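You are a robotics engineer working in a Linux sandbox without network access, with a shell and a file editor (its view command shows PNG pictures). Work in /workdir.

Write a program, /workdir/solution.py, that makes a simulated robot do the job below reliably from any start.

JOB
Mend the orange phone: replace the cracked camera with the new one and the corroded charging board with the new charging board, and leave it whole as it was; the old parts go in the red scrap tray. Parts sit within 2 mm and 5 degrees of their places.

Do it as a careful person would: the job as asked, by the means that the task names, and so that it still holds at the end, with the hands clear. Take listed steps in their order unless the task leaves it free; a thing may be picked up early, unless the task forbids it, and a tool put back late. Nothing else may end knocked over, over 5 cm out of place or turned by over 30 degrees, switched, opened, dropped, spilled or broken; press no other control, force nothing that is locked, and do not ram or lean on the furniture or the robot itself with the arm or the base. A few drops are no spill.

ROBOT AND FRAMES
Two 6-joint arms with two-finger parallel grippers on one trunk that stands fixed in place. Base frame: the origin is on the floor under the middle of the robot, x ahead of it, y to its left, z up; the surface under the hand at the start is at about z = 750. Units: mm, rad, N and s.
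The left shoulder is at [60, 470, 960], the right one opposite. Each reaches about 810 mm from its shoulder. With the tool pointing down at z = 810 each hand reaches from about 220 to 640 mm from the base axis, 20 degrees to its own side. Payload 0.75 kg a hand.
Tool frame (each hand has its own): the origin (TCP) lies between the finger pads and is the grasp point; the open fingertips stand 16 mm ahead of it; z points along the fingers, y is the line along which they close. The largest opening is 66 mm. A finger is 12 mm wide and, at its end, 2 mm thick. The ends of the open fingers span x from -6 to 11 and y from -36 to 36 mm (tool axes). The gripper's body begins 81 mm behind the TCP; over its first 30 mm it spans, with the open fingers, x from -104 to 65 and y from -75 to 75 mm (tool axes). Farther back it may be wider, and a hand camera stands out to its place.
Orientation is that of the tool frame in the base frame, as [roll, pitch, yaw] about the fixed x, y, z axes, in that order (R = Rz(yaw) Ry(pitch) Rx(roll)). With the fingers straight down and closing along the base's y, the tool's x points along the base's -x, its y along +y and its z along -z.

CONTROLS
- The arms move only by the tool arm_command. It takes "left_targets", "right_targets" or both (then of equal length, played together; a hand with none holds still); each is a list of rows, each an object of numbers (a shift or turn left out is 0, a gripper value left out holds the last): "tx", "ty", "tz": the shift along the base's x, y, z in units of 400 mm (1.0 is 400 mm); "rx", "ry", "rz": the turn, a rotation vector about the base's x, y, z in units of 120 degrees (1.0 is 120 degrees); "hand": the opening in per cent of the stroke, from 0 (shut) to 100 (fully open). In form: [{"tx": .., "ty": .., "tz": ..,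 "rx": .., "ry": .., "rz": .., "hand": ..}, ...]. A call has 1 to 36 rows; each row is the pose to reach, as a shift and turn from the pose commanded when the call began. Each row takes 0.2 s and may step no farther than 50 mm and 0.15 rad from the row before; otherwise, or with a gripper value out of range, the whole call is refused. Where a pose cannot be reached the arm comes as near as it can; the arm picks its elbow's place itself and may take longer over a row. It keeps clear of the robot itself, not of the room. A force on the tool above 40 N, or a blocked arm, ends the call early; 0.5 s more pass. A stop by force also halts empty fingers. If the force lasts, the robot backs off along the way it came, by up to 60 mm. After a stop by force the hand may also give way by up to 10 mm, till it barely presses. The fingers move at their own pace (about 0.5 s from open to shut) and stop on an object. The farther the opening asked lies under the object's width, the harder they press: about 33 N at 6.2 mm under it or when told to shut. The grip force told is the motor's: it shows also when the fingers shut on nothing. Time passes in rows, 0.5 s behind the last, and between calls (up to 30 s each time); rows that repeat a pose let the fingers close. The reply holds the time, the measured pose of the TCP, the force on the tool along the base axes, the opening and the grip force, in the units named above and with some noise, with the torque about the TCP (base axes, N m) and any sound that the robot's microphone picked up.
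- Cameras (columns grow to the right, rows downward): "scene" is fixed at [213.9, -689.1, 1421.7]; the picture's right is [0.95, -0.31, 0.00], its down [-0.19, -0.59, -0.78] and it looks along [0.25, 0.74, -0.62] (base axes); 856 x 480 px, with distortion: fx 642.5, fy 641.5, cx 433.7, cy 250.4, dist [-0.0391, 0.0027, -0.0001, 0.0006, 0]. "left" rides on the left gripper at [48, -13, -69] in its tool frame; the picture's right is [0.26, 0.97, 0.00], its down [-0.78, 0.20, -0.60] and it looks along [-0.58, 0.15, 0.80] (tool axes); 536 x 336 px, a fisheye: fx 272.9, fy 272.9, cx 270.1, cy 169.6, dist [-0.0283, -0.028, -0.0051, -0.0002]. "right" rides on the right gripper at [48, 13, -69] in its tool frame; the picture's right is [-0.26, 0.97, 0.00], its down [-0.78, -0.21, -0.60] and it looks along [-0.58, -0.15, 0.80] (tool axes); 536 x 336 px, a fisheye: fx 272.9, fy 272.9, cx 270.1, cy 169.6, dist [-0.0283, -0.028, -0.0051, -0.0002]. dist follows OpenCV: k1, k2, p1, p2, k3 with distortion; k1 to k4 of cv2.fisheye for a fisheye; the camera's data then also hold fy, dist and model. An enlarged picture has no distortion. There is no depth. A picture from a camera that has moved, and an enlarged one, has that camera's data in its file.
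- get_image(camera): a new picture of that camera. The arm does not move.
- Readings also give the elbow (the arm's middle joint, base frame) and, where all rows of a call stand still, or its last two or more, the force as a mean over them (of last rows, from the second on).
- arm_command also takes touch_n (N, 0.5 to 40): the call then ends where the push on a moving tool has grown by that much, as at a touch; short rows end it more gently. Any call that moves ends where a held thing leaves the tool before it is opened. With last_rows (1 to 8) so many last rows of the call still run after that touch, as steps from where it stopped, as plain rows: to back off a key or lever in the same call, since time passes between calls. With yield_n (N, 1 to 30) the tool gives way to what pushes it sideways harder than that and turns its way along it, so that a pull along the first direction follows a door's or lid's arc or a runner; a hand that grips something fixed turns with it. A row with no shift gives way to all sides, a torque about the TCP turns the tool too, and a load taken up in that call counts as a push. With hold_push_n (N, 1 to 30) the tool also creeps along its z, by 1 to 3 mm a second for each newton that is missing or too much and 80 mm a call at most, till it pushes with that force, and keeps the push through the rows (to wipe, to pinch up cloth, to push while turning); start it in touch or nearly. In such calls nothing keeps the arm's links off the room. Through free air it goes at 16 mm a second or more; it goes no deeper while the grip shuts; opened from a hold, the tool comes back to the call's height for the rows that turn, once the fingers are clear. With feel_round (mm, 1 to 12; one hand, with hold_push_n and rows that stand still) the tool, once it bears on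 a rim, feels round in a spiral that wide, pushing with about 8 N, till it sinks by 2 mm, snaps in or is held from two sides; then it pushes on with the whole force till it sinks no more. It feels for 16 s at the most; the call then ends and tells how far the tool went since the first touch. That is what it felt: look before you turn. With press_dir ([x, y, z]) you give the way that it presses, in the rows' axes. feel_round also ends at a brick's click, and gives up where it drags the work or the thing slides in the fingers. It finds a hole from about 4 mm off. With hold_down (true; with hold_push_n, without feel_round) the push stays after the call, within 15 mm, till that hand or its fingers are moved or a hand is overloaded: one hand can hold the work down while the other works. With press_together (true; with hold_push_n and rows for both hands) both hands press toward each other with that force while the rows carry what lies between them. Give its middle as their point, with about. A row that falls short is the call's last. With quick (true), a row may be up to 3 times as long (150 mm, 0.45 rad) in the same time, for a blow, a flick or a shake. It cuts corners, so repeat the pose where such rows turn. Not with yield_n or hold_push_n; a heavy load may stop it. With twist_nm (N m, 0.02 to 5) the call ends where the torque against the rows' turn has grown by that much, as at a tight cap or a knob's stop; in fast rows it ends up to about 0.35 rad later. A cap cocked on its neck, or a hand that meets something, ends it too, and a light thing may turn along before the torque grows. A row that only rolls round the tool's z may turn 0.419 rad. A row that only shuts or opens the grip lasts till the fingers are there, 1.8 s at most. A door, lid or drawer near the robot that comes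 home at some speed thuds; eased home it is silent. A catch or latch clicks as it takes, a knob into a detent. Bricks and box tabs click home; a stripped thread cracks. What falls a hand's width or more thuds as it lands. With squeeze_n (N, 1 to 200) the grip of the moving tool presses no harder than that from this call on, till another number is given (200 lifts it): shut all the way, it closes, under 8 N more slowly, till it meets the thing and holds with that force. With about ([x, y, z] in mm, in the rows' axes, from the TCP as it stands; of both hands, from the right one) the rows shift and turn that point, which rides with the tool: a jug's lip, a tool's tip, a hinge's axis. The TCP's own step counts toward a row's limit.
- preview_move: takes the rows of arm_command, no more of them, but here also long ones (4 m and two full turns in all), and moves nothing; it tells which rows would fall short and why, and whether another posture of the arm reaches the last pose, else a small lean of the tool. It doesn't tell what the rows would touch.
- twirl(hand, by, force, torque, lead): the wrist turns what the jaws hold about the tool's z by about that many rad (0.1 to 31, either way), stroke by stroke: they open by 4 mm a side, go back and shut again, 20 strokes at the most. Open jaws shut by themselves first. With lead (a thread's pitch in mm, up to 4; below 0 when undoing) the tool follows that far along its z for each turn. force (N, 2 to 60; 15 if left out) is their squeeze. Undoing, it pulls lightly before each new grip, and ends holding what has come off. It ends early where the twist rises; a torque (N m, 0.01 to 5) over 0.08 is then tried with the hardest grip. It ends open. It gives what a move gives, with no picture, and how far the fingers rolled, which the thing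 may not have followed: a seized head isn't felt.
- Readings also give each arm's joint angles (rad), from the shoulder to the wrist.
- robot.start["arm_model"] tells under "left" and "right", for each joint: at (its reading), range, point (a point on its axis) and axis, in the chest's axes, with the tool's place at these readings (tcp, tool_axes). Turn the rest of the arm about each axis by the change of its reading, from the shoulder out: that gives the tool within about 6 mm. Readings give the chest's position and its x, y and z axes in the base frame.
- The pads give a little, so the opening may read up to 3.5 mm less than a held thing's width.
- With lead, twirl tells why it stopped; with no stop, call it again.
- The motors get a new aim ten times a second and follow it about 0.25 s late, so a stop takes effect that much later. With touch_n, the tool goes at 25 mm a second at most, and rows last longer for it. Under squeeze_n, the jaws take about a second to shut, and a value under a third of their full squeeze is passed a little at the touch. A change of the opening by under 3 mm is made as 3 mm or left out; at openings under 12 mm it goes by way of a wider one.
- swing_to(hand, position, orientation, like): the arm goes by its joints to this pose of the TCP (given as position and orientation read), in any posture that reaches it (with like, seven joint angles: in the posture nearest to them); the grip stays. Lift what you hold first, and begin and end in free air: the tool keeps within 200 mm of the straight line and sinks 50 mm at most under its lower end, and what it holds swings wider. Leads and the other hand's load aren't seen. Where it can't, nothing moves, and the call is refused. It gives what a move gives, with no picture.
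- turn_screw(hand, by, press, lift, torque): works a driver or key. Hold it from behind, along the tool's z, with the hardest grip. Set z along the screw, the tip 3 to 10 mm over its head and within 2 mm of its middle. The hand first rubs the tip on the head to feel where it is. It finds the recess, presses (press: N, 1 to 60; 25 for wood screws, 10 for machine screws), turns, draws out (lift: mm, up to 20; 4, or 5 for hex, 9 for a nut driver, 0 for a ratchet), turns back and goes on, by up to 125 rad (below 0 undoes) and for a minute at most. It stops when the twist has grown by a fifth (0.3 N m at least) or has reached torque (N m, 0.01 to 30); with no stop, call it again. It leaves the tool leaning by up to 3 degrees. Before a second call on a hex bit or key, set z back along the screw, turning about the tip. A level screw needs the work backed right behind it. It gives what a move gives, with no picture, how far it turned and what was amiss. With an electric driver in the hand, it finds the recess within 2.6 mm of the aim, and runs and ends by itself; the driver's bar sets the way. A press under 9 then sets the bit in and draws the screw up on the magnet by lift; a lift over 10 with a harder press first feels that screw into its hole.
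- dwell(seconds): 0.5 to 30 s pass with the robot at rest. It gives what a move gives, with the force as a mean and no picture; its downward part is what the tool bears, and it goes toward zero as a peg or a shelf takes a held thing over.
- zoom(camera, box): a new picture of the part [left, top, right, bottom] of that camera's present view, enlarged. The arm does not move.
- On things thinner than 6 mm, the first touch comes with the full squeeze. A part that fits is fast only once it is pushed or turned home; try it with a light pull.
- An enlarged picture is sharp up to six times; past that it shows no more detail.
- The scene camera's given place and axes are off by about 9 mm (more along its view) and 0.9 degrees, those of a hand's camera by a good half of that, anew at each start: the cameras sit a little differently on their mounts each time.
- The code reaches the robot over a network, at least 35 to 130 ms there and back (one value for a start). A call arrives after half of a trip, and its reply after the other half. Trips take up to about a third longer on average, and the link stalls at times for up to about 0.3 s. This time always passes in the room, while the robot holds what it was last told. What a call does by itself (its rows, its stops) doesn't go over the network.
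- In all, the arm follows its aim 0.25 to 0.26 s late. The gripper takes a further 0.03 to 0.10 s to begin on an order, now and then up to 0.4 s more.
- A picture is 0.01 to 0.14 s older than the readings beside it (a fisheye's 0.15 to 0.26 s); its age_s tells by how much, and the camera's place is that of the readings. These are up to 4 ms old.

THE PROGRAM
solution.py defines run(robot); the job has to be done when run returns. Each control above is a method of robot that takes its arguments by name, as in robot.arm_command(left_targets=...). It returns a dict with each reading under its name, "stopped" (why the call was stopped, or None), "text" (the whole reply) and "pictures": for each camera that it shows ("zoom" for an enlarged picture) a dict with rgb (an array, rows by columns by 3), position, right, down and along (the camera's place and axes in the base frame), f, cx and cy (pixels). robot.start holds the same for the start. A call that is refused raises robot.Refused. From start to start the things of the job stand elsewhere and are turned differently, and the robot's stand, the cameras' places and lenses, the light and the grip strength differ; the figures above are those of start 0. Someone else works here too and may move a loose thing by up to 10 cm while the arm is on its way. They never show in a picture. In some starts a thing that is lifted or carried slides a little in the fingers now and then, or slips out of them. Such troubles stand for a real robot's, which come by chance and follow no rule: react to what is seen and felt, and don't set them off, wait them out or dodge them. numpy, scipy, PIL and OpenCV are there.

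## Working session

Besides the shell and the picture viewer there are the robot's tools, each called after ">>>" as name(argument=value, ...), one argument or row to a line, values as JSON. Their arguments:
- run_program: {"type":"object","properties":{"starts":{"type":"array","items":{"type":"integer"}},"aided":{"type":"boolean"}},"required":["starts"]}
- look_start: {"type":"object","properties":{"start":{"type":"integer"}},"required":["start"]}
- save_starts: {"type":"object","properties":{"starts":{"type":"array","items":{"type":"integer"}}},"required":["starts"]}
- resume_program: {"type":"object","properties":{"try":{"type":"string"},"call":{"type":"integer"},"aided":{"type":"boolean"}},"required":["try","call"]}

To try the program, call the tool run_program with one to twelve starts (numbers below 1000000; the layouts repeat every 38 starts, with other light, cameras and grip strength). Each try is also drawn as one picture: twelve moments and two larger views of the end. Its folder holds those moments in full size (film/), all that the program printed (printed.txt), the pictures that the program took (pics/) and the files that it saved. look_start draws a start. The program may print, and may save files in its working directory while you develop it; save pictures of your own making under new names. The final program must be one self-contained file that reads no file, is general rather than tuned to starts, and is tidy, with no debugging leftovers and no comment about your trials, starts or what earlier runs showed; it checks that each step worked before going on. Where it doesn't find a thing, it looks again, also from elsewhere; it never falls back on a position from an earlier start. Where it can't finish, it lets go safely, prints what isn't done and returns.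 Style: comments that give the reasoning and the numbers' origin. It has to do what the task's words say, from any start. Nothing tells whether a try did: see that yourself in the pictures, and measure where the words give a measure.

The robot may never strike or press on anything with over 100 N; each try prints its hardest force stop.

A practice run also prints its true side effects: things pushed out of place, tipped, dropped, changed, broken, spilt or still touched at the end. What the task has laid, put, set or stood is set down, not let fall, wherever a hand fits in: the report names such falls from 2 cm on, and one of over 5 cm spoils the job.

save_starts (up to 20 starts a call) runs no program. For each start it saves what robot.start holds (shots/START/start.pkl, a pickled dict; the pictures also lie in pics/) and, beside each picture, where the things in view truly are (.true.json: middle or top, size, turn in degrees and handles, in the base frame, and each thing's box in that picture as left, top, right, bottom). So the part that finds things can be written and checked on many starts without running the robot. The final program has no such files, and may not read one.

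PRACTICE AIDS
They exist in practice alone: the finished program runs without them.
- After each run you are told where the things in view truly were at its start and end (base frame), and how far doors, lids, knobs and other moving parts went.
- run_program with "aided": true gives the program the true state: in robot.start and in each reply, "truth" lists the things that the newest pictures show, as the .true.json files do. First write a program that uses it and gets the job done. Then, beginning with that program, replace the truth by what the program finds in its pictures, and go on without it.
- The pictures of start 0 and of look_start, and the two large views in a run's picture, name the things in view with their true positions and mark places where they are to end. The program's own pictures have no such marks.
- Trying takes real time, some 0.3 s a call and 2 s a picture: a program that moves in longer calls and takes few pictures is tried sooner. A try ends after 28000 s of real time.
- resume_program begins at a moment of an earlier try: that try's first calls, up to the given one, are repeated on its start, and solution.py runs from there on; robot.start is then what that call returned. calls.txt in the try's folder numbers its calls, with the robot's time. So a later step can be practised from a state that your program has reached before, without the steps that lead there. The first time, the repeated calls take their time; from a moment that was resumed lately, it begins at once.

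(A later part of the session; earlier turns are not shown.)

>>> run_program(
  starts=[94,99,104,197,198,199,200,202,203,204,205,206],
  aided=true,
)

```text
start 94: the program ran to its end; ended at 1171 s after 790 calls; force stops 0; side effects: none; picture: runs/040_start94/film.png
truly, at the start (base frame, mm): phone chassis middle [450.0, -94.0, 782.0], turned -90.0 degrees; new camera middle [401.0, 51.0, 764.0], turned -90.0 degrees; new charging board middle [339.0, 51.0, 763.0], turned -90.0 degrees; phone back middle [450.0, -94.0, 786.0], turned -90.0 degrees; red scrap tray top [501.0, 53.0, 754.0], turned -66.0 degrees; scrap tray middle [501.0, 53.0, 760.0], turned -66.0 degrees; cleaning caddy middle [450.0, 247.0, 761.0], turned -90.0 degrees; battery cell middle [325.0, -355.0, 763.0], turned -90.0 degrees; battery cell middle [325.0, -389.0, 763.0], turned -90.0 degrees; contact plate middle [440.0, -400.0, 762.0], turned -90.0 degrees; battery cell middle [325.0, -423.0, 763.0], turned -90.0 degrees; battery cell middle [325.0, -457.0, 763.0], turned -90.0 degrees; cell spacer middle [545.0, -400.0, 760.0], turned -90.0 degrees; battery cell middle [325.0, -491.0, 763.0], turned -90.0 degrees; battery cell middle [325.0, -525.0, 763.0], turned -90.0 degrees; power bank foot middle [465.0, -565.0, 762.0], turned -90.0 degrees
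truly, at the end (base frame, mm): phone chassis middle [450.0, -94.0, 782.0], turned -90.0 degrees; new camera middle [501.0, -77.0, 786.0], turned -91.0 degrees; new charging board middle [345.0, -20.0, 752.0], turned -90.0 degrees; mainboard cover middle [481.0, -260.0, 753.0], turned 0.0 degrees; speaker housing middle [330.0, -138.0, 753.0], turned -61.0 degrees; slim battery middle [328.0, -216.0, 752.0], turned -90.0 degrees; phone back middle [449.0, -199.0, 753.0], turned -90.0 degrees; cracked camera middle [476.0, 26.0, 757.0], turned -46.0 degrees; corroded charging board middle [517.0, 54.0, 756.0], turned -106.0 degrees; red scrap tray top [501.0, 54.0, 754.0], turned -67.0 degrees; battery cell middle [325.0, -355.0, 763.0], turned -90.0 degrees; battery cell middle [325.0, -389.0, 763.0], turned -90.0 degrees; battery cell middle [325.0, -423.0, 763.0], turned -90.0 degrees; battery cell middle [325.0, -457.0, 763.0], turned -90.0 degrees; contact plate middle [440.0, -400.0, 762.0], turned -90.0 degrees; cleaning caddy middle [450.0, 247.0, 761.0], turned -90.0 degrees
Trying again: dropped on purpose
Trying again: dropped on purpose
Trying again: stopped in row 16 (right hand): the held thing left the tool; the commanded pose is now the measured one
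Trying again: stopped in row 2 (right hand): the held thing left the tool; the commanded pose is now the measured one
Trying again: dropped on purpose
Trying again: dropped on purpose
Trying again: dropped on purpose
Stopped: the new charging board could not be put in the phone. Not done: new charging board in the phone; mainboard cover in the phone; speaker housing in the phone; battery in the phone; phone back in the phone.

start 99: the program ran to its end; ended at 1680 s after 899 calls; force stops 0; side effects: none; picture: runs/040_start99/film.png
truly, at the start (base frame, mm): phone chassis middle [450.0, -194.0, 782.0], turned -90.0 degrees; new camera middle [401.0, -49.0, 764.0], turned -90.0 degrees; new charging board middle [339.0, -49.0, 763.0], turned -90.0 degrees; phone back middle [450.0, -194.0, 786.0], turned -90.0 degrees; red scrap tray top [509.0, -80.0, 754.0], turned 93.0 degrees; scrap tray middle [509.0, -80.0, 760.0], turned 93.0 degrees; cleaning caddy middle [450.0, 147.0, 761.0], turned -90.0 degrees; battery cell middle [325.0, -455.0, 763.0], turned -90.0 degrees; contact plate middle [440.0, -500.0, 762.0], turned -90.0 degrees; battery cell middle [325.0, -489.0, 763.0], turned -90.0 degrees; battery cell middle [325.0, -523.0, 763.0], turned -90.0 degrees; battery cell middle [325.0, -557.0, 763.0], turned -90.0 degrees; cell spacer middle [545.0, -500.0, 760.0], turned -90.0 degrees; battery cell middle [325.0, -591.0, 763.0], turned -90.0 degrees; battery cell middle [325.0, -625.0, 763.0], turned -90.0 degrees; leaflet middle [729.0, -147.0, 883.0], turned -89.0 degrees
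truly, at the end (base frame, mm): phone chassis middle [450.0, -194.0, 782.0], turned -90.0 degrees; new camera middle [501.0, -177.0, 786.0], turned -90.0 degrees; new charging board middle [428.0, -194.0, 785.0], turned -90.0 degrees; phone back middle [450.0, -194.0, 786.0], turned -90.0 degrees; cracked camera middle [541.0, -95.0, 757.0], turned -75.0 degrees; corroded charging board middle [501.0, -70.0, 756.0], turned -108.0 degrees; red scrap tray top [510.0, -76.0, 754.0], turned 91.0 degrees; battery cell middle [325.0, -455.0, 763.0], turned -90.0 degrees; polishing cloth middle [437.0, 439.0, 769.0], its own corners [[398.0, 439.0, 751.0], [456.0, 363.0, 751.0], [380.0, 464.0, 776.0], [455.0, 559.0, 751.0]], 23% lying open; battery cell middle [325.0, -489.0, 763.0], turned -90.0 degrees; battery cell middle [325.0, -523.0, 763.0], turned -90.0 degrees; cleaning caddy middle [450.0, 147.0, 761.0], turned -90.0 degrees; contact plate middle [440.0, -500.0, 762.0], turned -90.0 degrees; battery cell middle [325.0, -557.0, 763.0], turned -90.0 degrees; battery cell middle [325.0, -591.0, 763.0], turned -90.0 degrees; scrap tray middle [510.0, -76.0, 760.0], turned 91.0 degrees
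Trying again: stopped in row 12 (right hand): the held thing left the tool; the commanded pose is now the measured one
Trying again: dropped on purpose
Trying again: dropped on purpose
Trying again: dropped on purpose
Trying again: dropped on purpose
Trying again: dropped on purpose
Trying again: dropped on purpose
Trying again: dropped on purpose
The phone is mended.

start 104: the program ran to its end; ended at 863 s after 543 calls; force stops 0; side effects: none; picture: runs/040_start104/film.png
truly, at the start (base frame, mm): phone chassis middle [450.0, -94.0, 782.0], turned -90.0 degrees; new camera middle [401.0, 51.0, 764.0], turned -90.0 degrees; new charging board middle [339.0, 51.0, 763.0], turned -90.0 degrees; phone back middle [450.0, -94.0, 786.0], turned -90.0 degrees; red scrap tray top [553.0, 21.0, 754.0], turned 160.0 degrees; cleaning caddy middle [450.0, 247.0, 761.0], turned -90.0 degrees; battery cell middle [325.0, -355.0, 763.0], turned -90.0 degrees; battery cell middle [325.0, -389.0, 763.0], turned -90.0 degrees; scrap tray middle [553.0, 21.0, 760.0], turned 160.0 degrees; battery cell middle [325.0, -423.0, 763.0], turned -90.0 degrees; contact plate middle [440.0, -400.0, 762.0], turned -90.0 degrees; battery cell middle [325.0, -457.0, 763.0], turned -90.0 degrees; battery cell middle [325.0, -491.0, 763.0], turned -90.0 degrees; cell spacer middle [545.0, -400.0, 760.0], turned -90.0 degrees; battery cell middle [325.0, -525.0, 763.0], turned -90.0 degrees; leaflet middle [754.0, -22.0, 883.0], turned -85.0 degrees
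truly, at the end (base frame, mm): phone chassis middle [450.0, -94.0, 782.0], turned -90.0 degrees; new camera middle [501.0, -77.0, 786.0], turned -90.0 degrees; new charging board middle [428.0, -94.0, 785.0], turned -90.0 degrees; mainboard cover middle [496.0, -94.0, 786.0], turned -90.0 degrees; phone back middle [450.0, -94.0, 786.0], turned -90.0 degrees; cracked camera middle [524.0, 0.0, 757.0], turned -60.0 degrees; corroded charging board middle [560.0, 32.0, 756.0], turned -120.0 degrees; red scrap tray top [553.0, 21.0, 754.0], turned 160.0 degrees; battery cell middle [325.0, -355.0, 763.0], turned -90.0 degrees; battery cell middle [325.0, -389.0, 763.0], turned -90.0 degrees; battery cell middle [325.0, -423.0, 763.0], turned -90.0 degrees; battery cell middle [325.0, -457.0, 763.0], turned -90.0 degrees; contact plate middle [440.0, -400.0, 762.0], turned -90.0 degrees; cleaning caddy middle [450.0, 247.0, 761.0], turned -90.0 degrees; battery cell middle [325.0, -491.0, 763.0], turned -90.0 degrees; battery cell middle [325.0, -525.0, 763.0], turned -90.0 degrees
Trying again: dropped on purpose
The phone is mended.

start 197: the program ran to its end; ended at 1155 s after 765 calls; force stops 0; side effects: none; picture: runs/040_start197/film.png
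truly, at the start (base frame, mm): phone chassis middle [450.0, -94.0, 782.0], turned -90.0 degrees; new camera middle [401.0, 51.0, 764.0], turned -90.0 degrees; new charging board middle [339.0, 51.0, 763.0], turned -90.0 degrees; phone back middle [450.0, -94.0, 786.0], turned -90.0 degrees; red scrap tray top [490.0, 45.0, 754.0], turned 161.0 degrees; scrap tray middle [490.0, 45.0, 760.0], turned 161.0 degrees; battery cell middle [325.0, -355.0, 763.0], turned -90.0 degrees; cleaning caddy middle [450.0, 247.0, 761.0], turned -90.0 degrees; contact plate middle [440.0, -400.0, 762.0], turned -90.0 degrees; battery cell middle [325.0, -389.0, 763.0], turned -90.0 degrees; battery cell middle [325.0, -423.0, 763.0], turned -90.0 degrees; cell spacer middle [545.0, -400.0, 760.0], turned -90.0 degrees; battery cell middle [325.0, -457.0, 763.0], turned -90.0 degrees; battery cell middle [325.0, -491.0, 763.0], turned -90.0 degrees; battery cell middle [325.0, -525.0, 763.0], turned -90.0 degrees; power bank foot middle [465.0, -565.0, 762.0], turned -90.0 degrees
truly, at the end (base frame, mm): phone chassis middle [450.0, -94.0, 782.0], turned -90.0 degrees; new camera middle [501.0, -77.0, 786.0], turned -89.0 degrees; new charging board middle [361.0, -19.0, 752.0], turned -90.0 degrees; mainboard cover middle [481.0, -261.0, 753.0], turned 0.0 degrees; speaker housing middle [407.0, -259.0, 753.0], turned 0.0 degrees; slim battery middle [329.0, -214.0, 752.0], turned -90.0 degrees; phone back middle [450.0, -200.0, 753.0], turned -89.0 degrees; cracked camera middle [459.0, 9.0, 757.0], turned -30.0 degrees; corroded charging board middle [499.0, 47.0, 756.0], turned -45.0 degrees; red scrap tray top [490.0, 45.0, 754.0], turned 161.0 degrees; battery cell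 middle [325.0, -355.0, 763.0], turned -90.0 degrees; battery cell middle [325.0, -389.0, 763.0], turned -90.0 degrees; battery cell middle [325.0, -423.0, 763.0], turned -90.0 degrees; battery cell middle [325.0, -457.0, 763.0], turned -90.0 degrees; contact plate middle [440.0, -400.0, 762.0], turned -90.0 degrees; cleaning caddy middle [450.0, 247.0, 761.0], turned -90.0 degrees
Trying again: dropped on purpose
Trying again: dropped on purpose
Trying again: dropped on purpose
Trying again: dropped on purpose
Trying again: stopped in row 3 (right hand): the held thing left the tool; the commanded pose is now the measured one
Stopped: the new charging board could not be put in the phone. Not done: new charging board in the phone; mainboard cover in the phone; speaker housing in the phone; battery in the phone; phone back in the phone.

start 198: the program ran to its end; ended at 1165 s after 717 calls; force stops 0; side effects: none; picture: runs/040_start198/film.png
truly, at the start (base frame, mm): phone chassis middle [450.0, -94.0, 782.0], turned -90.0 degrees; new camera middle [401.0, 51.0, 764.0], turned -90.0 degrees; new charging board middle [339.0, 51.0, 763.0], turned -90.0 degrees; phone back middle [450.0, -94.0, 786.0], turned -90.0 degrees; red scrap tray top [520.0, 51.0, 754.0], turned -90.0 degrees; battery cell middle [325.0, -355.0, 763.0], turned -90.0 degrees; battery cell middle [325.0, -389.0, 763.0], turned -90.0 degrees; battery cell middle [325.0, -423.0, 763.0], turned -90.0 degrees; contact plate middle [440.0, -400.0, 762.0], turned -90.0 degrees; scrap tray middle [520.0, 51.0, 760.0], turned -90.0 degrees; battery cell middle [325.0, -457.0, 763.0], turned -90.0 degrees; cleaning caddy middle [450.0, 247.0, 761.0], turned -90.0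 degrees; battery cell middle [325.0, -491.0, 763.0], turned -90.0 degrees; cell spacer middle [545.0, -400.0, 760.0], turned -90.0 degrees; battery cell middle [325.0, -525.0, 763.0], turned -90.0 degrees; power bank foot middle [465.0, -565.0, 762.0], turned -90.0 degrees
truly, at the end (base frame, mm): phone chassis middle [450.0, -94.0, 782.0], turned -90.0 degrees; new camera middle [501.0, -77.0, 786.0], turned -90.0 degrees; new charging board middle [428.0, -94.0, 785.0], turned -90.0 degrees; phone back middle [450.0, -94.0, 786.0], turned -90.0 degrees; cracked camera middle [485.0, 23.0, 757.0], turned -15.0 degrees; corroded charging board middle [514.0, 57.0, 756.0], turned -105.0 degrees; red scrap tray top [520.0, 51.0, 754.0], turned -90.0 degrees; battery cell middle [325.0, -355.0, 763.0], turned -90.0 degrees; battery cell middle [325.0, -389.0, 763.0], turned -90.0 degrees; battery cell middle [325.0, -423.0, 763.0], turned -90.0 degrees; battery cell middle [325.0, -457.0, 763.0], turned -90.0 degrees; contact plate middle [440.0, -400.0, 762.0], turned -90.0 degrees; cleaning caddy middle [450.0, 247.0, 761.0], turned -90.0 degrees; battery cell middle [325.0, -491.0, 763.0], turned -90.0 degrees; battery cell middle [325.0, -525.0, 763.0], turned -90.0 degrees; cell spacer middle [545.0, -400.0, 760.0], turned -90.0 degrees
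Trying again: dropped on purpose
Trying again: dropped on purpose
Trying again: stopped in row 6 (right hand): the held thing left the tool; the commanded pose is now the measured one
Trying again: dropped on purpose
Trying again: the battery is not where it was
Trying again: stopped in row 15 (right hand): the held thing left the tool; the commanded pose is now the measured one
The phone is mended.

start 199: the program ran to its end; ended at 1137 s after 706 calls; force stops 0; side effects: none; picture: runs/040_start199/film.png
truly, at the start (base frame, mm): phone chassis middle [450.0, -94.0, 782.0], turned -90.0 degrees; new camera middle [401.0, 51.0, 764.0], turned -90.0 degrees; new charging board middle [339.0, 51.0, 763.0], turned -90.0 degrees; phone back middle [450.0, -94.0, 786.0], turned -90.0 degrees; red scrap tray top [520.0, 51.0, 754.0], turned -90.0 degrees; battery cell middle [325.0, -355.0, 763.0], turned -90.0 degrees; battery cell middle [325.0, -389.0, 763.0], turned -90.0 degrees; scrap tray middle [520.0, 51.0, 760.0], turned -90.0 degrees; cleaning caddy middle [450.0, 247.0, 761.0], turned -90.0 degrees; battery cell middle [325.0, -423.0, 763.0], turned -90.0 degrees; contact plate middle [440.0, -400.0, 762.0], turned -90.0 degrees; battery cell middle [325.0, -457.0, 763.0], turned -90.0 degrees; battery cell middle [325.0, -491.0, 763.0], turned -90.0 degrees
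truly, at the end (base frame, mm): phone chassis middle [450.0, -94.0, 782.0], turned -90.0 degrees; new camera middle [501.0, -77.0, 786.0], turned -90.0 degrees; new charging board middle [428.0, -94.0, 785.0], turned -90.0 degrees; phone back middle [450.0, -94.0, 786.0], turned -90.0 degrees; cracked camera middle [490.0, 34.0, 757.0], turned -45.0 degrees; corroded charging board middle [530.0, 45.0, 756.0], turned -135.0 degrees; red scrap tray top [520.0, 51.0, 754.0], turned -90.0 degrees; battery cell middle [325.0, -355.0, 763.0], turned -90.0 degrees; battery cell middle [325.0, -389.0, 763.0], turned -90.0 degrees; battery cell middle [325.0, -423.0, 763.0], turned -90.0 degrees; battery cell middle [325.0, -457.0, 763.0], turned -90.0 degrees; cleaning caddy middle [450.0, 247.0, 761.0], turned -90.0 degrees; contact plate middle [440.0, -400.0, 762.0], turned -90.0 degrees; battery cell middle [325.0, -491.0, 763.0], turned -90.0 degrees; battery cell middle [325.0, -525.0, 763.0], turned -90.0 degrees; polishing cloth middle [437.0, 539.0, 769.0], its own corners [[398.0, 539.0, 751.0], [456.0, 463.0, 751.0], [380.0, 564.0, 776.0], [455.0, 659.0, 751.0]], 23% lying open
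Trying again: the new camera does not click in
Trying again: dropped on purpose
The phone is mended.

start 200: the program ran to its end; ended at 1163 s after 683 calls; force stops 0; side effects: none; picture: runs/040_start200/film.png
truly, at the start (base frame, mm): phone chassis middle [450.0, -94.0, 782.0], turned -90.0 degrees; new camera middle [401.0, 51.0, 764.0], turned -90.0 degrees; new charging board middle [339.0, 51.0, 763.0], turned -90.0 degrees; phone back middle [450.0, -94.0, 786.0], turned -90.0 degrees; red scrap tray top [520.0, 51.0, 754.0], turned -90.0 degrees; cleaning caddy middle [450.0, 247.0, 761.0], turned -90.0 degrees; scrap tray middle [520.0, 51.0, 760.0], turned -90.0 degrees; battery cell middle [325.0, -355.0, 763.0], turned -90.0 degrees; battery cell middle [325.0, -389.0, 763.0], turned -90.0 degrees; contact plate middle [440.0, -400.0, 762.0], turned -90.0 degrees; battery cell middle [325.0, -423.0, 763.0], turned -90.0 degrees; battery cell middle [325.0, -457.0, 763.0], turned -90.0 degrees; cell spacer middle [545.0, -400.0, 760.0], turned -90.0 degrees; battery cell middle [325.0, -491.0, 763.0], turned -90.0 degrees; battery cell middle [325.0, -525.0, 763.0], turned -90.0 degrees
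truly, at the end (base frame, mm): phone chassis middle [450.0, -94.0, 782.0], turned -90.0 degrees; new camera middle [501.0, -77.0, 786.0], turned -90.0 degrees; new charging board middle [428.0, -94.0, 785.0], turned -90.0 degrees; phone back middle [450.0, -94.0, 786.0], turned -90.0 degrees; cracked camera middle [487.0, 36.0, 757.0], turned -45.0 degrees; corroded charging board middle [525.0, 47.0, 756.0], turned -134.0 degrees; red scrap tray top [521.0, 51.0, 754.0], turned -90.0 degrees; battery cell middle [325.0, -355.0, 763.0], turned -90.0 degrees; battery cell middle [325.0, -389.0, 763.0], turned -90.0 degrees; battery cell middle [325.0, -423.0, 763.0], turned -90.0 degrees; battery cell middle [325.0, -457.0, 763.0], turned -90.0 degrees; contact plate middle [440.0, -400.0, 762.0], turned -90.0 degrees; cleaning caddy middle [450.0, 247.0, 761.0], turned -90.0 degrees; battery cell middle [325.0, -491.0, 763.0], turned -90.0 degrees; battery cell middle [325.0, -525.0, 763.0], turned -90.0 degrees; cell spacer middle [545.0, -400.0, 760.0], turned -90.0 degrees
Trying again: dropped on purpose
Trying again: stopped in row 11 (right hand): the held thing left the tool; the commanded pose is now the measured one
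Trying again: dropped on purpose
Trying again: dropped on purpose
Trying again: dropped on purpose
Trying again: the battery is not where it was
The phone is mended.

start 202: the program ran to its end; ended at 1302 s after 755 calls; force stops 0; side effects: none; picture: runs/040_start202/film.png
truly, at the start (base frame, mm): phone chassis middle [500.0, -144.0, 782.0], turned -90.0 degrees; new camera middle [451.0, 1.0, 764.0], turned -90.0 degrees; new charging board middle [389.0, 1.0, 763.0], turned -90.0 degrees; phone back middle [500.0, -144.0, 786.0], turned -90.0 degrees; red scrap tray top [570.0, 1.0, 754.0], turned -90.0 degrees; scrap tray middle [570.0, 1.0, 760.0], turned -90.0 degrees; cleaning caddy middle [500.0, 197.0, 761.0], turned -90.0 degrees; battery cell middle [375.0, -405.0, 763.0], turned -90.0 degrees; battery cell middle [375.0, -439.0, 763.0], turned -90.0 degrees; battery cell middle [375.0, -473.0, 763.0], turned -90.0 degrees; contact plate middle [490.0, -450.0, 762.0], turned -90.0 degrees; battery cell middle [375.0, -507.0, 763.0], turned -90.0 degrees; battery cell middle [375.0, -541.0, 763.0], turned -90.0 degrees; cell spacer middle [595.0, -450.0, 760.0], turned -90.0 degrees; battery cell middle [375.0, -575.0, 763.0], turned -90.0 degrees
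truly, at the end (base frame, mm): phone chassis middle [500.0, -144.0, 782.0], turned -90.0 degrees; new camera middle [551.0, -127.0, 786.0], turned -90.0 degrees; new charging board middle [478.0, -144.0, 785.0], turned -90.0 degrees; phone back middle [500.0, -144.0, 786.0], turned -90.0 degrees; cracked camera middle [537.0, -17.0, 757.0], turned -45.0 degrees; corroded charging board middle [566.0, -3.0, 756.0], turned -135.0 degrees; red scrap tray top [570.0, 1.0, 754.0], turned -90.0 degrees; battery cell middle [375.0, -405.0, 763.0], turned -90.0 degrees; battery cell middle [375.0, -439.0, 763.0], turned -90.0 degrees; battery cell middle [375.0, -473.0, 763.0], turned -90.0 degrees; battery cell middle [375.0, -507.0, 763.0], turned -90.0 degrees; contact plate middle [490.0, -450.0, 762.0], turned -90.0 degrees; cleaning caddy middle [500.0, 197.0, 761.0], turned -90.0 degrees; battery cell middle [375.0, -541.0, 763.0], turned -90.0 degrees; polishing cloth middle [487.0, 489.0, 769.0], its own corners [[448.0, 489.0, 751.0], [506.0, 413.0, 751.0], [430.0, 514.0, 776.0], [505.0, 609.0, 751.0]], 23% lying open; battery cell middle [375.0, -575.0, 763.0], turned -90.0 degrees
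Trying again: dropped on purpose
Trying again: dropped on purpose
Trying again: dropped on purpose
Trying again: dropped on purpose
Trying again: dropped on purpose
Trying again: dropped on purpose
Trying again: dropped on purpose
The phone is mended.

start 203: the program ran to its end; ended at 1373 s after 879 calls; force stops 0; side effects: none; picture: runs/040_start203/film.png
truly, at the start (base frame, mm): phone chassis middle [500.0, -144.0, 782.0], turned -90.0 degrees; new camera middle [451.0, 1.0, 764.0], turned -90.0 degrees; new charging board middle [389.0, 1.0, 763.0], turned -90.0 degrees; phone back middle [500.0, -144.0, 786.0], turned -90.0 degrees; red scrap tray top [570.0, 1.0, 754.0], turned -90.0 degrees; cleaning caddy middle [500.0, 197.0, 761.0], turned -90.0 degrees; scrap tray middle [570.0, 1.0, 760.0], turned -90.0 degrees; battery cell middle [375.0, -405.0, 763.0], turned -90.0 degrees; battery cell middle [375.0, -439.0, 763.0], turned -90.0 degrees; battery cell middle [375.0, -473.0, 763.0], turned -90.0 degrees
truly, at the end (base frame, mm): phone chassis middle [500.0, -144.0, 782.0], turned -90.0 degrees; new camera middle [551.0, -127.0, 786.0], turned -90.0 degrees; new charging board middle [478.0, -144.0, 785.0], turned -91.0 degrees; phone back middle [500.0, -144.0, 786.0], turned -90.0 degrees; cracked camera middle [536.0, -18.0, 757.0], turned -60.0 degrees; corroded charging board middle [560.0, -3.0, 756.0], turned -135.0 degrees; red scrap tray top [570.0, 1.0, 754.0], turned -90.0 degrees; battery cell middle [375.0, -405.0, 763.0], turned -90.0 degrees; battery cell middle [375.0, -439.0, 763.0], turned -90.0 degrees; battery cell middle [375.0, -473.0, 763.0], turned -90.0 degrees; battery cell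 middle [375.0, -507.0, 763.0], turned -90.0 degrees; cleaning caddy middle [500.0, 197.0, 761.0], turned -90.0 degrees; contact plate middle [490.0, -450.0, 762.0], turned -90.0 degrees; battery cell middle [375.0, -541.0, 763.0], turned -90.0 degrees; polishing cloth middle [487.0, 489.0, 769.0], its own corners [[448.0, 489.0, 751.0], [506.0, 413.0, 751.0], [430.0, 514.0, 776.0], [505.0, 609.0, 751.0]], 23% lying open; battery cell middle [375.0, -575.0, 763.0], turned -90.0 degrees
Trying again: dropped on purpose
Trying again: dropped on purpose
Trying again: dropped on purpose
Trying again: dropped on purpose
Trying again: dropped on purpose
Trying again: dropped on purpose
Trying again: dropped on purpose
The phone is mended.

start 204: the program ran to its end; ended at 1196 s after 622 calls; force stops 0; side effects: none; picture: runs/040_start204/film.png
truly, at the start (base frame, mm): phone chassis middle [450.0, -94.0, 782.0], turned -90.0 degrees; new camera middle [401.0, 51.0, 764.0], turned -90.0 degrees; new charging board middle [339.0, 51.0, 763.0], turned -90.0 degrees; phone back middle [450.0, -94.0, 786.0], turned -90.0 degrees; red scrap tray top [520.0, 51.0, 754.0], turned -90.0 degrees; battery cell middle [325.0, -355.0, 763.0], turned -90.0 degrees; battery cell middle [325.0, -389.0, 763.0], turned -90.0 degrees; cleaning caddy middle [450.0, 247.0, 761.0], turned -90.0 degrees; scrap tray middle [520.0, 51.0, 760.0], turned -90.0 degrees; contact plate middle [440.0, -400.0, 762.0], turned -90.0 degrees; battery cell middle [325.0, -423.0, 763.0], turned -90.0 degrees; battery cell middle [325.0, -457.0, 763.0], turned -90.0 degrees; cell spacer middle [545.0, -400.0, 760.0], turned -90.0 degrees; battery cell middle [325.0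, -491.0, 763.0], turned -90.0 degrees; battery cell middle [325.0, -525.0, 763.0], turned -90.0 degrees; leaflet middle [713.0, -88.0, 883.0], turned -90.0 degrees
truly, at the end (base frame, mm): phone chassis middle [450.0, -94.0, 782.0], turned -90.0 degrees; new camera middle [501.0, -77.0, 786.0], turned -90.0 degrees; new charging board middle [428.0, -94.0, 785.0], turned -90.0 degrees; mainboard cover middle [496.0, -94.0, 786.0], turned -90.0 degrees; speaker housing middle [342.0, -154.0, 753.0], turned -69.0 degrees; slim battery middle [328.0, -215.0, 752.0], turned -90.0 degrees; phone back middle [449.0, -200.0, 753.0], turned -90.0 degrees; cracked camera middle [491.0, 32.0, 757.0], turned -45.0 degrees; corroded charging board middle [528.0, 45.0, 756.0], turned -135.0 degrees; red scrap tray top [520.0, 51.0, 754.0], turned -90.0 degrees; battery cell middle [325.0, -355.0, 763.0], turned -90.0 degrees; battery cell middle [325.0, -389.0, 763.0], turned -90.0 degrees; battery cell middle [325.0, -423.0, 763.0], turned -90.0 degrees; battery cell middle [325.0, -457.0, 763.0], turned -90.0 degrees; contact plate middle [440.0, -400.0, 762.0], turned -90.0 degrees; cleaning caddy middle [450.0, 247.0, 761.0], turned -90.0 degrees
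Trying again: stopped in row 16 (right hand): the held thing left the tool; the commanded pose is now the measured one
Trying again: dropped on purpose
Trying again: dropped on purpose
Trying again: dropped on purpose
Stopped: the speaker housing is nowhere to be seen. Not done: speaker housing in the phone; battery in the phone; phone back in the phone.

start 205: the program ran to its end; ended at 2058 s after 926 calls; force stops 0; side effects: none; picture: runs/040_start205/film.png
truly, at the start (base frame, mm): phone chassis middle [450.0, -94.0, 782.0], turned -90.0 degrees; new camera middle [401.0, 51.0, 764.0], turned -90.0 degrees; new charging board middle [339.0, 51.0, 763.0], turned -90.0 degrees; phone back middle [450.0, -94.0, 786.0], turned -90.0 degrees; red scrap tray top [520.0, 51.0, 754.0], turned -90.0 degrees; scrap tray middle [520.0, 51.0, 760.0], turned -90.0 degrees; cleaning caddy middle [450.0, 247.0, 761.0], turned -90.0 degrees; battery cell middle [325.0, -355.0, 763.0], turned -90.0 degrees; battery cell middle [325.0, -389.0, 763.0], turned -90.0 degrees; battery cell middle [325.0, -423.0, 763.0], turned -90.0 degrees; contact plate middle [440.0, -400.0, 762.0], turned -90.0 degrees; battery cell middle [325.0, -457.0, 763.0], turned -90.0 degrees; battery cell middle [325.0, -491.0, 763.0], turned -90.0 degrees; cell spacer middle [545.0, -400.0, 760.0], turned -90.0 degrees; battery cell middle [325.0, -525.0, 763.0], turned -90.0 degrees
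truly, at the end (base frame, mm): phone chassis middle [450.0, -94.0, 782.0], turned -90.0 degrees; new camera middle [501.0, -77.0, 786.0], turned -90.0 degrees; new charging board middle [428.0, -94.0, 785.0], turned -90.0 degrees; mainboard cover middle [496.0, -94.0, 786.0], turned -90.0 degrees; speaker housing middle [357.0, -155.0, 753.0], turned -70.0 degrees; slim battery middle [329.0, -214.0, 752.0], turned -90.0 degrees; phone back middle [450.0, -200.0, 753.0], turned -90.0 degrees; cracked camera middle [491.0, 32.0, 757.0], turned -45.0 degrees; corroded charging board middle [530.0, 46.0, 756.0], turned -135.0 degrees; red scrap tray top [520.0, 51.0, 754.0], turned -90.0 degrees; battery cell middle [325.0, -355.0, 763.0], turned -90.0 degrees; battery cell middle [325.0, -389.0, 763.0], turned -90.0 degrees; battery cell middle [325.0, -423.0, 763.0], turned -90.0 degrees; battery cell middle [325.0, -457.0, 763.0], turned -90.0 degrees; contact plate middle [440.0, -400.0, 762.0], turned -90.0 degrees; cleaning caddy middle [450.0, 247.0, 761.0], turned -90.0 degrees
Trying again: dropped on purpose
Trying again: stopped in row 32 (right hand): the held thing left the tool; the commanded pose is now the measured one
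Trying again: stopped in row 5 (right hand): the held thing left the tool; the commanded pose is now the measured one
Trying again: dropped on purpose
Trying again: dropped on purpose
Trying again: the speaker housing is not where it was
Trying again: the speaker housing is not where it was
Trying again: the speaker housing is not where it was
Stopped: the speaker housing is nowhere to be seen. Not done: speaker housing in the phone; battery in the phone; phone back in the phone.

start 206: the program ran to its end; ended at 1276 s after 799 calls; force stops 0; side effects: none; picture: runs/040_start206/film.png
truly, at the start (base frame, mm): phone chassis middle [450.0, -94.0, 782.0], turned -90.0 degrees; new camera middle [401.0, 51.0, 764.0], turned -90.0 degrees; new charging board middle [339.0, 51.0, 763.0], turned -90.0 degrees; phone back middle [450.0, -94.0, 786.0], turned -90.0 degrees; red scrap tray top [520.0, 51.0, 754.0], turned -90.0 degrees; scrap tray middle [520.0, 51.0, 760.0], turned -90.0 degrees; cleaning caddy middle [450.0, 247.0, 761.0], turned -90.0 degrees; battery cell middle [325.0, -355.0, 763.0], turned -90.0 degrees; battery cell middle [325.0, -389.0, 763.0], turned -90.0 degrees; contact plate middle [440.0, -400.0, 762.0], turned -90.0 degrees; battery cell middle [325.0, -423.0, 763.0], turned -90.0 degrees; battery cell middle [325.0, -457.0, 763.0], turned -90.0 degrees; cell spacer middle [545.0, -400.0, 760.0], turned -90.0 degrees; battery cell middle [325.0, -491.0, 763.0], turned -90.0 degrees; battery cell middle [325.0, -525.0, 763.0], turned -90.0 degrees; leaflet middle [772.0, -9.0, 883.0], turned -103.0 degrees
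truly, at the end (base frame, mm): phone chassis middle [450.0, -94.0, 782.0], turned -90.0 degrees; new camera middle [501.0, -77.0, 786.0], turned -90.0 degrees; new charging board middle [428.0, -94.0, 785.0], turned -90.0 degrees; phone back middle [450.0, -94.0, 786.0], turned -90.0 degrees; cracked camera middle [484.0, 27.0, 757.0], turned -30.0 degrees; corroded charging board middle [515.0, 50.0, 756.0], turned -120.0 degrees; red scrap tray top [520.0, 51.0, 754.0], turned -90.0 degrees; battery cell middle [325.0, -355.0, 763.0], turned -90.0 degrees; battery cell middle [325.0, -389.0, 763.0], turned -90.0 degrees; battery cell middle [325.0, -423.0, 763.0], turned -90.0 degrees; battery cell middle [325.0, -457.0, 763.0], turned -90.0 degrees; contact plate middle [440.0, -400.0, 762.0], turned -90.0 degrees; cleaning caddy middle [450.0, 247.0, 761.0], turned -90.0 degrees; battery cell middle [325.0, -491.0, 763.0], turned -90.0 degrees; battery cell middle [325.0, -525.0, 763.0], turned -90.0 degrees; cell spacer middle [545.0, -400.0, 760.0], turned -90.0 degrees
Trying again: dropped on purpose
Trying again: dropped on purpose
Trying again: the fingers do not get round the corroded charging board
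Trying again: dropped on purpose
Trying again: dropped on purpose
Trying again: dropped on purpose
Trying again: dropped on purpose
Trying again: dropped on purpose
Trying again: the phone back is not where it was
The phone is mended.
```

```bash
cd /workdir && wc -l src/*.py && for s in 94 197; do echo "== $s"; grep -E "DROP|MISHAP|STOPPED|PLAN|inspected|gripped|laid" runs/040_start$s/out.txt | cut -c1-220 | head -120; done
```

```text
  123 src/a_head.py
  210 src/c_vision.py
  228 src/c_wshapes.py
  137 src/c_xmodel.py
  281 src/d_arm.py
  134 src/e_hand.py
  706 src/f_job.py
 1819 total
== 94
[19] inspected phone back [452.81 -87.19  32.47] yaw 0.0 tilt 0.4 |true [ 0.  0. 33.] 0 0 0.94
[39] inspected new camera [-49.13 144.3   11.21] yaw 89.4 tilt 2.1 |true [-49. 145.  11.] 0 0 0.96
[45] inspected new charging board [-110.38  144.35   11.11] yaw 0.0 tilt 0.2 |true [-111.  145.   11.] 0 0 0.93
[51] inspected scrap tray [ 51.42 147.11  -1.31] yaw -65.8 tilt 0.6 |true [ 51. 147.   0.] 24 0 0.96
[51] PLAN aside right grip [0. 0.] 0 lean 0 phone back [   0.09 -105.     -0.  ] yaw -0.0 tilt 0.0  1.3
[63] gripped 62.9 [ 0.09 -0.21 -0.11]
[74] laid -1.4157719604094865
[78] PLAN aside right grip [-5.  0.] 0 lean 0 battery [-119.89 -120.11   -0.  ] yaw -0.0 tilt 0.0  1.9
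[88] gripped 52.7 [ 0.28  0.1  -0.01]
[100] laid -0.49877932475907727
[104] PLAN aside right grip [-50.7   0. ] 0 lean 0 speaker housing [-119.96  -45.11   -0.  ] yaw 30.0 tilt 0.0  4.1
[114] gripped 57.1 [0.07 0.19 0.27]
[125] laid 0.6346162300333305
[129] PLAN aside right grip [46.  0.] 0 lean 0 mainboard cover [  30.15 -164.97   -0.  ] yaw 90.0 tilt 0.0  5.1
[140] gripped 56.8 [ 0.09 -0.51 -0.11]
[151] laid -0.1907171098809144
[155] PLAN in the scrap tray right grip [51. 17.] 0 lean 18 cracked camera [ 25.97 116.54   4.01] yaw 45.0 tilt 0.0  4.7
[165] gripped 10.9 [-0.09 -1.36  0.07]
[179] laid -0.1685198457519519
[183] PLAN in the phone right grip [51. 17.] 0 lean 18 new camera [51.  17.  32.7] yaw -0.0 tilt 0.0 off [ 0. -0.  0.]  4.9
[195] gripped 10.9 [ 0.41 -0.66 -0.24]
[218] PLAN in the scrap tray right grip [-48.   0.] 0 lean 24 corroded charging board [ 55.73 162.35   4.04] yaw 45.0 tilt 0.0  7.6
[227] gripped 18.7 [-0.41  1.2   0.3 ]
[234] DROP corroded charging board [-22.48  36.52  46.98] yaw -0
[236] MISHAP dropped on purpose
[246] inspected corroded charging board [-18.34  53.42  12.17] yaw 11.8 tilt 44.0 |true [-18.  55. -12.] 23 44 0.85
[246] PLAN in the scrap tray left grip [-48.   0.] 0 lean 6 corroded charging board [ 65.75 147.36   4.04] yaw -15.0 tilt 0.0  11.5
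[269] gripped 19.0 [ 0.22 -0.46  0.66]
[276] DROP corroded charging board [-15.16  55.91  40.1 ] yaw 11
[278] MISHAP dropped on purpose
[289] inspected corroded charging board [-18.16  64.37   4.97] yaw 5.5 tilt 14.0 |true [-18.  65.  -1.] 6 13 0.83
[289] PLAN in the scrap tray left grip [-48.   0.] 0 lean 6 corroded charging board [ 65.75 147.36   4.04] yaw -15.0 tilt 0.0  3.7
[299] gripped 18.7 [-0.48  0.93 -0.4 ]
[312] laid 0.30494315741508515
[316] PLAN in the phone right grip [-48.   0.] 0 lean 0 new charging board [-21.85   0.    32.8 ] yaw -0.0 tilt 0.0 off [0. 0. 0.]  1.6
[332] gripped 18.7 [-0.37 -1.01  0.12]
[339] MISHAP stopped in row 16 (right hand): the held thing left the tool; the commanded pose is now the measured one
[349] inspected new charging board [-19.95  63.78   5.01] yaw 0.7 tilt 12.5 |true [-20.  64.   0.] 1 13 0.93
[349] PLAN in the phone right grip [-48.   0.] 0 lean 6 new charging board [-21.85   0.    32.8 ] yaw -0.0 tilt 0.0 off [0. 0. 0.]  3.4
[360] gripped 18.7 [-0.26 -0.88  0.37]
[363] MISHAP stopped in row 2 (right hand): the held thing left the tool; the commanded pose is now the measured one
[373] inspected new charging board [-19.91  65.11   5.  ] yaw 0.9 tilt 12.2 |true [-20.  66.   0.] 1 12 0.92
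[373] PLAN in the phone right grip [-48.   0.] 0 lean 6 new charging board [-21.85   0.    32.8 ] yaw -0.0 tilt 0.0 off [0. 0. 0.]  4.9
[384] gripped 18.7 [0.48 0.2  2.81]
[392] DROP new charging board [-20.59  63.54  44.44] yaw 0
[394] MISHAP dropped on purpose
[404] inspected new charging board [-21.35  66.26   4.66] yaw 0.8 tilt 11.9 |true [-21.  67.   0.] 1 12 0.95
[404] PLAN in the phone right grip [-48.   0.] 0 lean 6 new charging board [-21.85   0.    32.8 ] yaw -0.0 tilt 0.0 off [0. 0. 0.]  6.3
[418] gripped 18.7 [-0.09 -0.26  0.13]
[425] DROP new charging board [-21.2   56.92  44.91] yaw 0
[427] MISHAP dropped on purpose
[437] inspected new charging board [-21.8   63.88   4.77] yaw -4.1 tilt 12.2 |true [-22.  64.   0.] -4 12 0.94
[437] PLAN in the phone right grip [-48.   0.] 0 lean 6 new charging board [-21.85   0.    32.8 ] yaw -0.0 tilt 0.0 off [0. 0. 0.]  8.2
[448] gripped 18.7 [0.67 0.84 2.31]
[456] DROP new charging board [-21.79  54.42  44.94] yaw -0
[458] MISHAP dropped on purpose
[468] inspected new charging board [-23.31  67.43   4.39] yaw 3.0 tilt 11.6 |true [-23.  68.  -1.] 3 12 0.93
[468] PLAN down on the way left grip [-48.   0.] 0 lean 0 new charging board [-90.07  74.92   0.  ] yaw -0.0 tilt 0.0  8.2
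[489] gripped 18.7 [ 0.59 -0.21  0.4 ]
[501] laid -0.4035748911178487
[505] PLAN down on the way left grip [-48.   0.] 0 lean 0 new charging board [-90.07  74.92   0.  ] yaw -0.0 tilt 0.0  5.8
[516] gripped 18.7 [0.14 0.99 0.43]
[527] laid 0.3090270673168547
[531] PLAN down on the way left grip [-48.   0.] 0 lean 0 new charging board [-90.07  74.92   0.  ] yaw -0.0 tilt 0.0  5.8
[542] gripped 18.7 [0.35 1.   0.44]
[554] laid -0.5141902916505998
[558] PLAN down on the way left grip [-48.   0.] 0 lean 0 new charging board [-90.07  74.92   0.  ] yaw -0.0 tilt 0.0  5.8
[575] gripped 18.7 [-0.28  0.31  0.5 ]
[586] laid -0.05544307021938266
[590] PLAN down on the way left grip [-48.   0.] 0 lean 0 new charging board [-90.07  74.92   0.  ] yaw -0.0 tilt 0.0  5.9
[600] gripped 18.7 [-0.46  1.01 -0.49]
[612] laid -0.7055091290239162
[616] PLAN down on the way left grip [-48.   0.] 0 lean 0 new charging board [-90.07  74.92   0.  ] yaw -0.0 tilt 0.0  5.8
[627] gripped 18.7 [-0.21  0.1  -0.31]
[639] laid -0.12785567627443584
[643] PLAN down on the way left grip [-48.   0.] 0 lean 0 new charging board [-105.07   74.91    0.  ] yaw -0.0 tilt 0.0  6.0
[657] gripped 18.7 [ 0.7   0.07 -0.06]
[669] laid -0.28711171330995455
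[673] PLAN down on the way left grip [-48.   0.] 0 lean 0 new charging board [-105.07   74.91    0.  ] yaw -0.0 tilt 0.0  5.9
[687] gripped 18.7 [ 0.19 -0.31  0.1 ]
[701] laid 0.14802058315839872
[705] PLAN down on the way left grip [-48.   0.] 0 lean 0 new charging board [-105.07   74.91    0.  ] yaw -0.0 tilt 0.0  5.9
[716] gripped 18.7 [0.41 0.28 0.04]
[728] laid -0.25912676100447385
[732] PLAN down on the way left grip [-48.   0.] 0 lean 0 new charging board [-105.07   74.91    0.  ] yaw -0.0 tilt 0.0  5.9
[743] gripped 18.7 [-0.38  0.11  0.1 ]
[755] laid -0.3508182709575465
[759] PLAN down on the way left grip [-48.   0.] 0 lean 0 new charging board [-105.07   74.91    0.  ] yaw -0.0 tilt 0.0  5.9
[773] gripped 18.7 [ 0.09 -0.2  -0.01]
[784] laid -0.055085635688620016
[788] STOPPED the new charging board could not be put in the phone
== 197
[19] inspected phone back [452.72 -87.18  32.59] yaw 0.0 tilt 0.2 |true [ 0.  0. 33.] 0 0 0.93
[39] inspected new camera [-48.93 144.44  11.27] yaw 179.7 tilt 1.4 |true [-49. 145.  11.] 0 0 0.93
[45] inspected new charging board [-110.27  144.61   11.18] yaw -0.1 tilt 0.2 |true [-111.  145.   11.] 0 0 0.91
[51] inspected scrap tray [ 40.55 139.    -0.11] yaw -19.3 tilt 0.2 |true [ 40. 139.   0.] 251 0 0.87
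[51] PLAN aside right grip [0. 0.] 0 lean 0 phone back [  -0.05 -105.     -0.  ] yaw -0.0 tilt 0.0  1.3
[62] gripped 62.9 [ 0.   -0.21 -0.1 ]
[73] laid -0.14513058903565224
[77] PLAN aside right grip [-5.  0.] 0 lean 0 battery [-120.06 -119.94   -0.  ] yaw -0.0 tilt 0.0  1.9
[89] gripped 52.8 [-0.1 -0.6  0. ]
[100] laid -0.34752348440412817
[104] PLAN aside right grip [-50.7   0. ] 0 lean 0 speaker housing [-120.02  -44.94   -0.  ] yaw -0.0 tilt 0.0  4.3
[128] gripped 57.1 [-0.09 -0.71 -0.11]
[135] DROP speaker housing [-51.34 -48.73  45.27] yaw 0
[137] MISHAP dropped on purpose
[147] inspected speaker housing [-52.47 -47.75  18.83] yaw -3.5 tilt 40.4 |true [-52. -49.   0.] -3 40 0.80
[147] PLAN aside right grip [-50.7   0. ] -90 lean 18 speaker housing [ -45.08 -164.98   -0.  ] yaw 90.0 tilt 0.0  14.0
[161] gripped 25.2 [-0.    0.19  0.1 ]
[176] laid 1.110946841035961
[180] PLAN aside right grip [46.  0.] 0 lean 6 mainboard cover [  29.92 -165.02   -0.  ] yaw 90.0 tilt 0.0  5.4
[190] gripped 56.8 [-0.11  0.81  0.1 ]
[201] laid 0.02343738652810856
[205] PLAN in the scrap tray right grip [51. 17.] 0 lean 12 cracked camera [ 10.43 103.96   4.  ] yaw 60.0 tilt 0.0  4.0
[215] gripped 11.0 [ 0.3   0.11 -0.29]
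[228] laid -0.5396436669603304
[232] PLAN in the phone right grip [51. 17.] 90 lean 18 new camera [51.  17.  32.7] yaw -0.0 tilt 0.0 off [0. 0. 0.]  6.3
[246] gripped 11.0 [0.2 0.  0.1]
[266] PLAN in the scrap tray right grip [-48.   0.] 0 lean 18 corroded charging board [ 49.28 138.78   4.02] yaw 45.0 tilt 0.0  5.3
[276] gripped 18.8 [-0.1 -0.1  0.1]
[287] laid -0.3327370272917243
[291] PLAN in the phone right grip [-48.   0.] 0 lean 6 new charging board [-21.85   0.    32.8 ] yaw -0.0 tilt 0.0 off [-0.  0.  0.]  0.8
[302] gripped 18.8 [ 0.09  0.3  -0.2 ]
[309] DROP new charging board [-21.11  59.75  42.81] yaw -0
[311] MISHAP dropped on purpose
[321] inspected new charging board [-21.6   65.86   4.89] yaw -1.1 tilt 11.1 |true [-22.  66.   0.] -1 12 0.90
[321] PLAN in the phone right grip [-48.   0.] 0 lean 6 new charging board [-21.85   0.    32.8 ] yaw -0.0 tilt 0.0 off [-0.  0.  0.]  3.6
[331] gripped 18.8 [-0.3  0.1 -0.2]
[339] DROP new charging board [-20.81  52.69  44.4 ] yaw 0
[341] MISHAP dropped on purpose
[351] inspected new charging board [-21.78  61.81   5.47] yaw 3.9 tilt 12.6 |true [-22.  62.  -1.] 4 14 0.89
[351] PLAN in the phone right grip [-48.   0.] 0 lean 6 new charging board [-21.85   0.    32.8 ] yaw -0.0 tilt 0.0 off [-0.  0.  0.]  5.0
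[370] gripped 18.8 [-0.19 -0.79  0.01]
[378] DROP new charging board [-20.83  62.66  43.71] yaw -0
[380] MISHAP dropped on purpose
[390] inspected new charging board [-21.42  60.4    5.74] yaw -0.9 tilt 13.5 |true [-21.  61.   0.] -1 14 0.89
[390] PLAN in the phone right grip [-48.   0.] 0 lean 6 new charging board [-21.85   0.    32.8 ] yaw -0.0 tilt 0.0 off [-0.  0.  0.]  7.2
[402] gripped 18.3 [0.39 0.82 0.01]
[405] MISHAP stopped in row 3 (right hand): the held thing left the tool; the commanded pose is now the measured one
[415] inspected new charging board [-21.14  60.41   5.67] yaw -3.4 tilt 13.0 |true [-21.  61.   0.] -3 14 0.88
[415] PLAN down on the way left grip [-48.   0.] 0 lean 0 new charging board [-89.96  75.05  -0.  ] yaw -0.0 tilt 0.0  8.3
[444] gripped 18.8 [-0.22 -0.    0.29]
[457] laid -0.047233465445309264
[461] PLAN down on the way left grip [-48.   0.] 0 lean 0 new charging board [-89.96  75.05  -0.  ] yaw -0.0 tilt 0.0  5.8
[473] gripped 18.8 [ 0.01 -0.4   0.02]
[484] laid -0.009501217352706703
[488] PLAN down on the way left grip [-48.   0.] 0 lean 0 new charging board [-89.96  75.05  -0.  ] yaw -0.0 tilt 0.0  5.8
[500] gripped 18.8 [ 0.6  -1.38  0.81]
[511] laid -0.3685630610258386
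[515] PLAN down on the way left grip [-48.   0.] 0 lean 0 new charging board [-89.96  75.05  -0.  ] yaw -0.0 tilt 0.0  5.8
[525] gripped 18.8 [-0.91  0.49  0.7 ]
[537] laid -0.31109674679966304
[541] PLAN down on the way left grip [-48.   0.] 0 lean 0 new charging board [-89.96  75.05  -0.  ] yaw -0.0 tilt 0.0  5.8
[559] gripped 18.8 [ 0.1 -0.1  0.1]
[570] laid -0.26520943440399236
[574] PLAN down on the way left grip [-48.   0.] 0 lean 0 new charging board [-89.96  75.05  -0.  ] yaw -0.0 tilt 0.0  5.8
[587] gripped 18.8 [-0.62  1.09 -0.12]
[599] laid 0.2154009127223233
[603] PLAN down on the way left grip [-48.   0.] 0 lean 0 new charging board [-89.96  75.05  -0.  ] yaw -0.0 tilt 0.0  5.8
[615] gripped 18.8 [0.09 1.   1.39]
[626] laid 0.6139252857885182
[630] PLAN down on the way left grip [-48.   0.] 0 lean 0 new charging board [-89.96  75.05  -0.  ] yaw -0.0 tilt 0.0  5.8
[642] gripped 18.8 [-1.31  0.18 -0.4 ]
[653] laid -0.050527934398942875
[657] PLAN down on the way left grip [-48.   0.] 0 lean 0 new charging board [-89.96  75.05  -0.  ] yaw -0.0 tilt 0.0  5.8
[669] gripped 18.8 [ 0.52 -1.08  0.92]
[680] laid 0.3400563464344657
[684] PLAN down on the way left grip [-48.   0.] 0 lean 0 new charging board [-89.96  75.05  -0.  ] yaw -0.0 tilt 0.0  5.8
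[697] gripped 18.8 [ 1.   -0.38  0.49]
[708] laid -0.40431696652226634
[712] PLAN down on the way left grip [-48.   0.] 0 lean 0 new charging board [-89.96  75.05  -0.  ] yaw -0.0 tilt 0.0  5.8
[722] gripped 18.8 [ 0.21 -0.89 -0.69]
[733] laid -0.21794651404115228
[737] PLAN down on the way left grip [-48.   0.] 0 lean 0 new charging board [-89.96  75.05  -0.  ] yaw -0.0 tilt 0.0  5.8
[748] gripped 18.8 [-0.31  0.5   1.29]
[759] laid -0.11886548403304431
[763] STOPPED the new charging board could not be put in the phone
```

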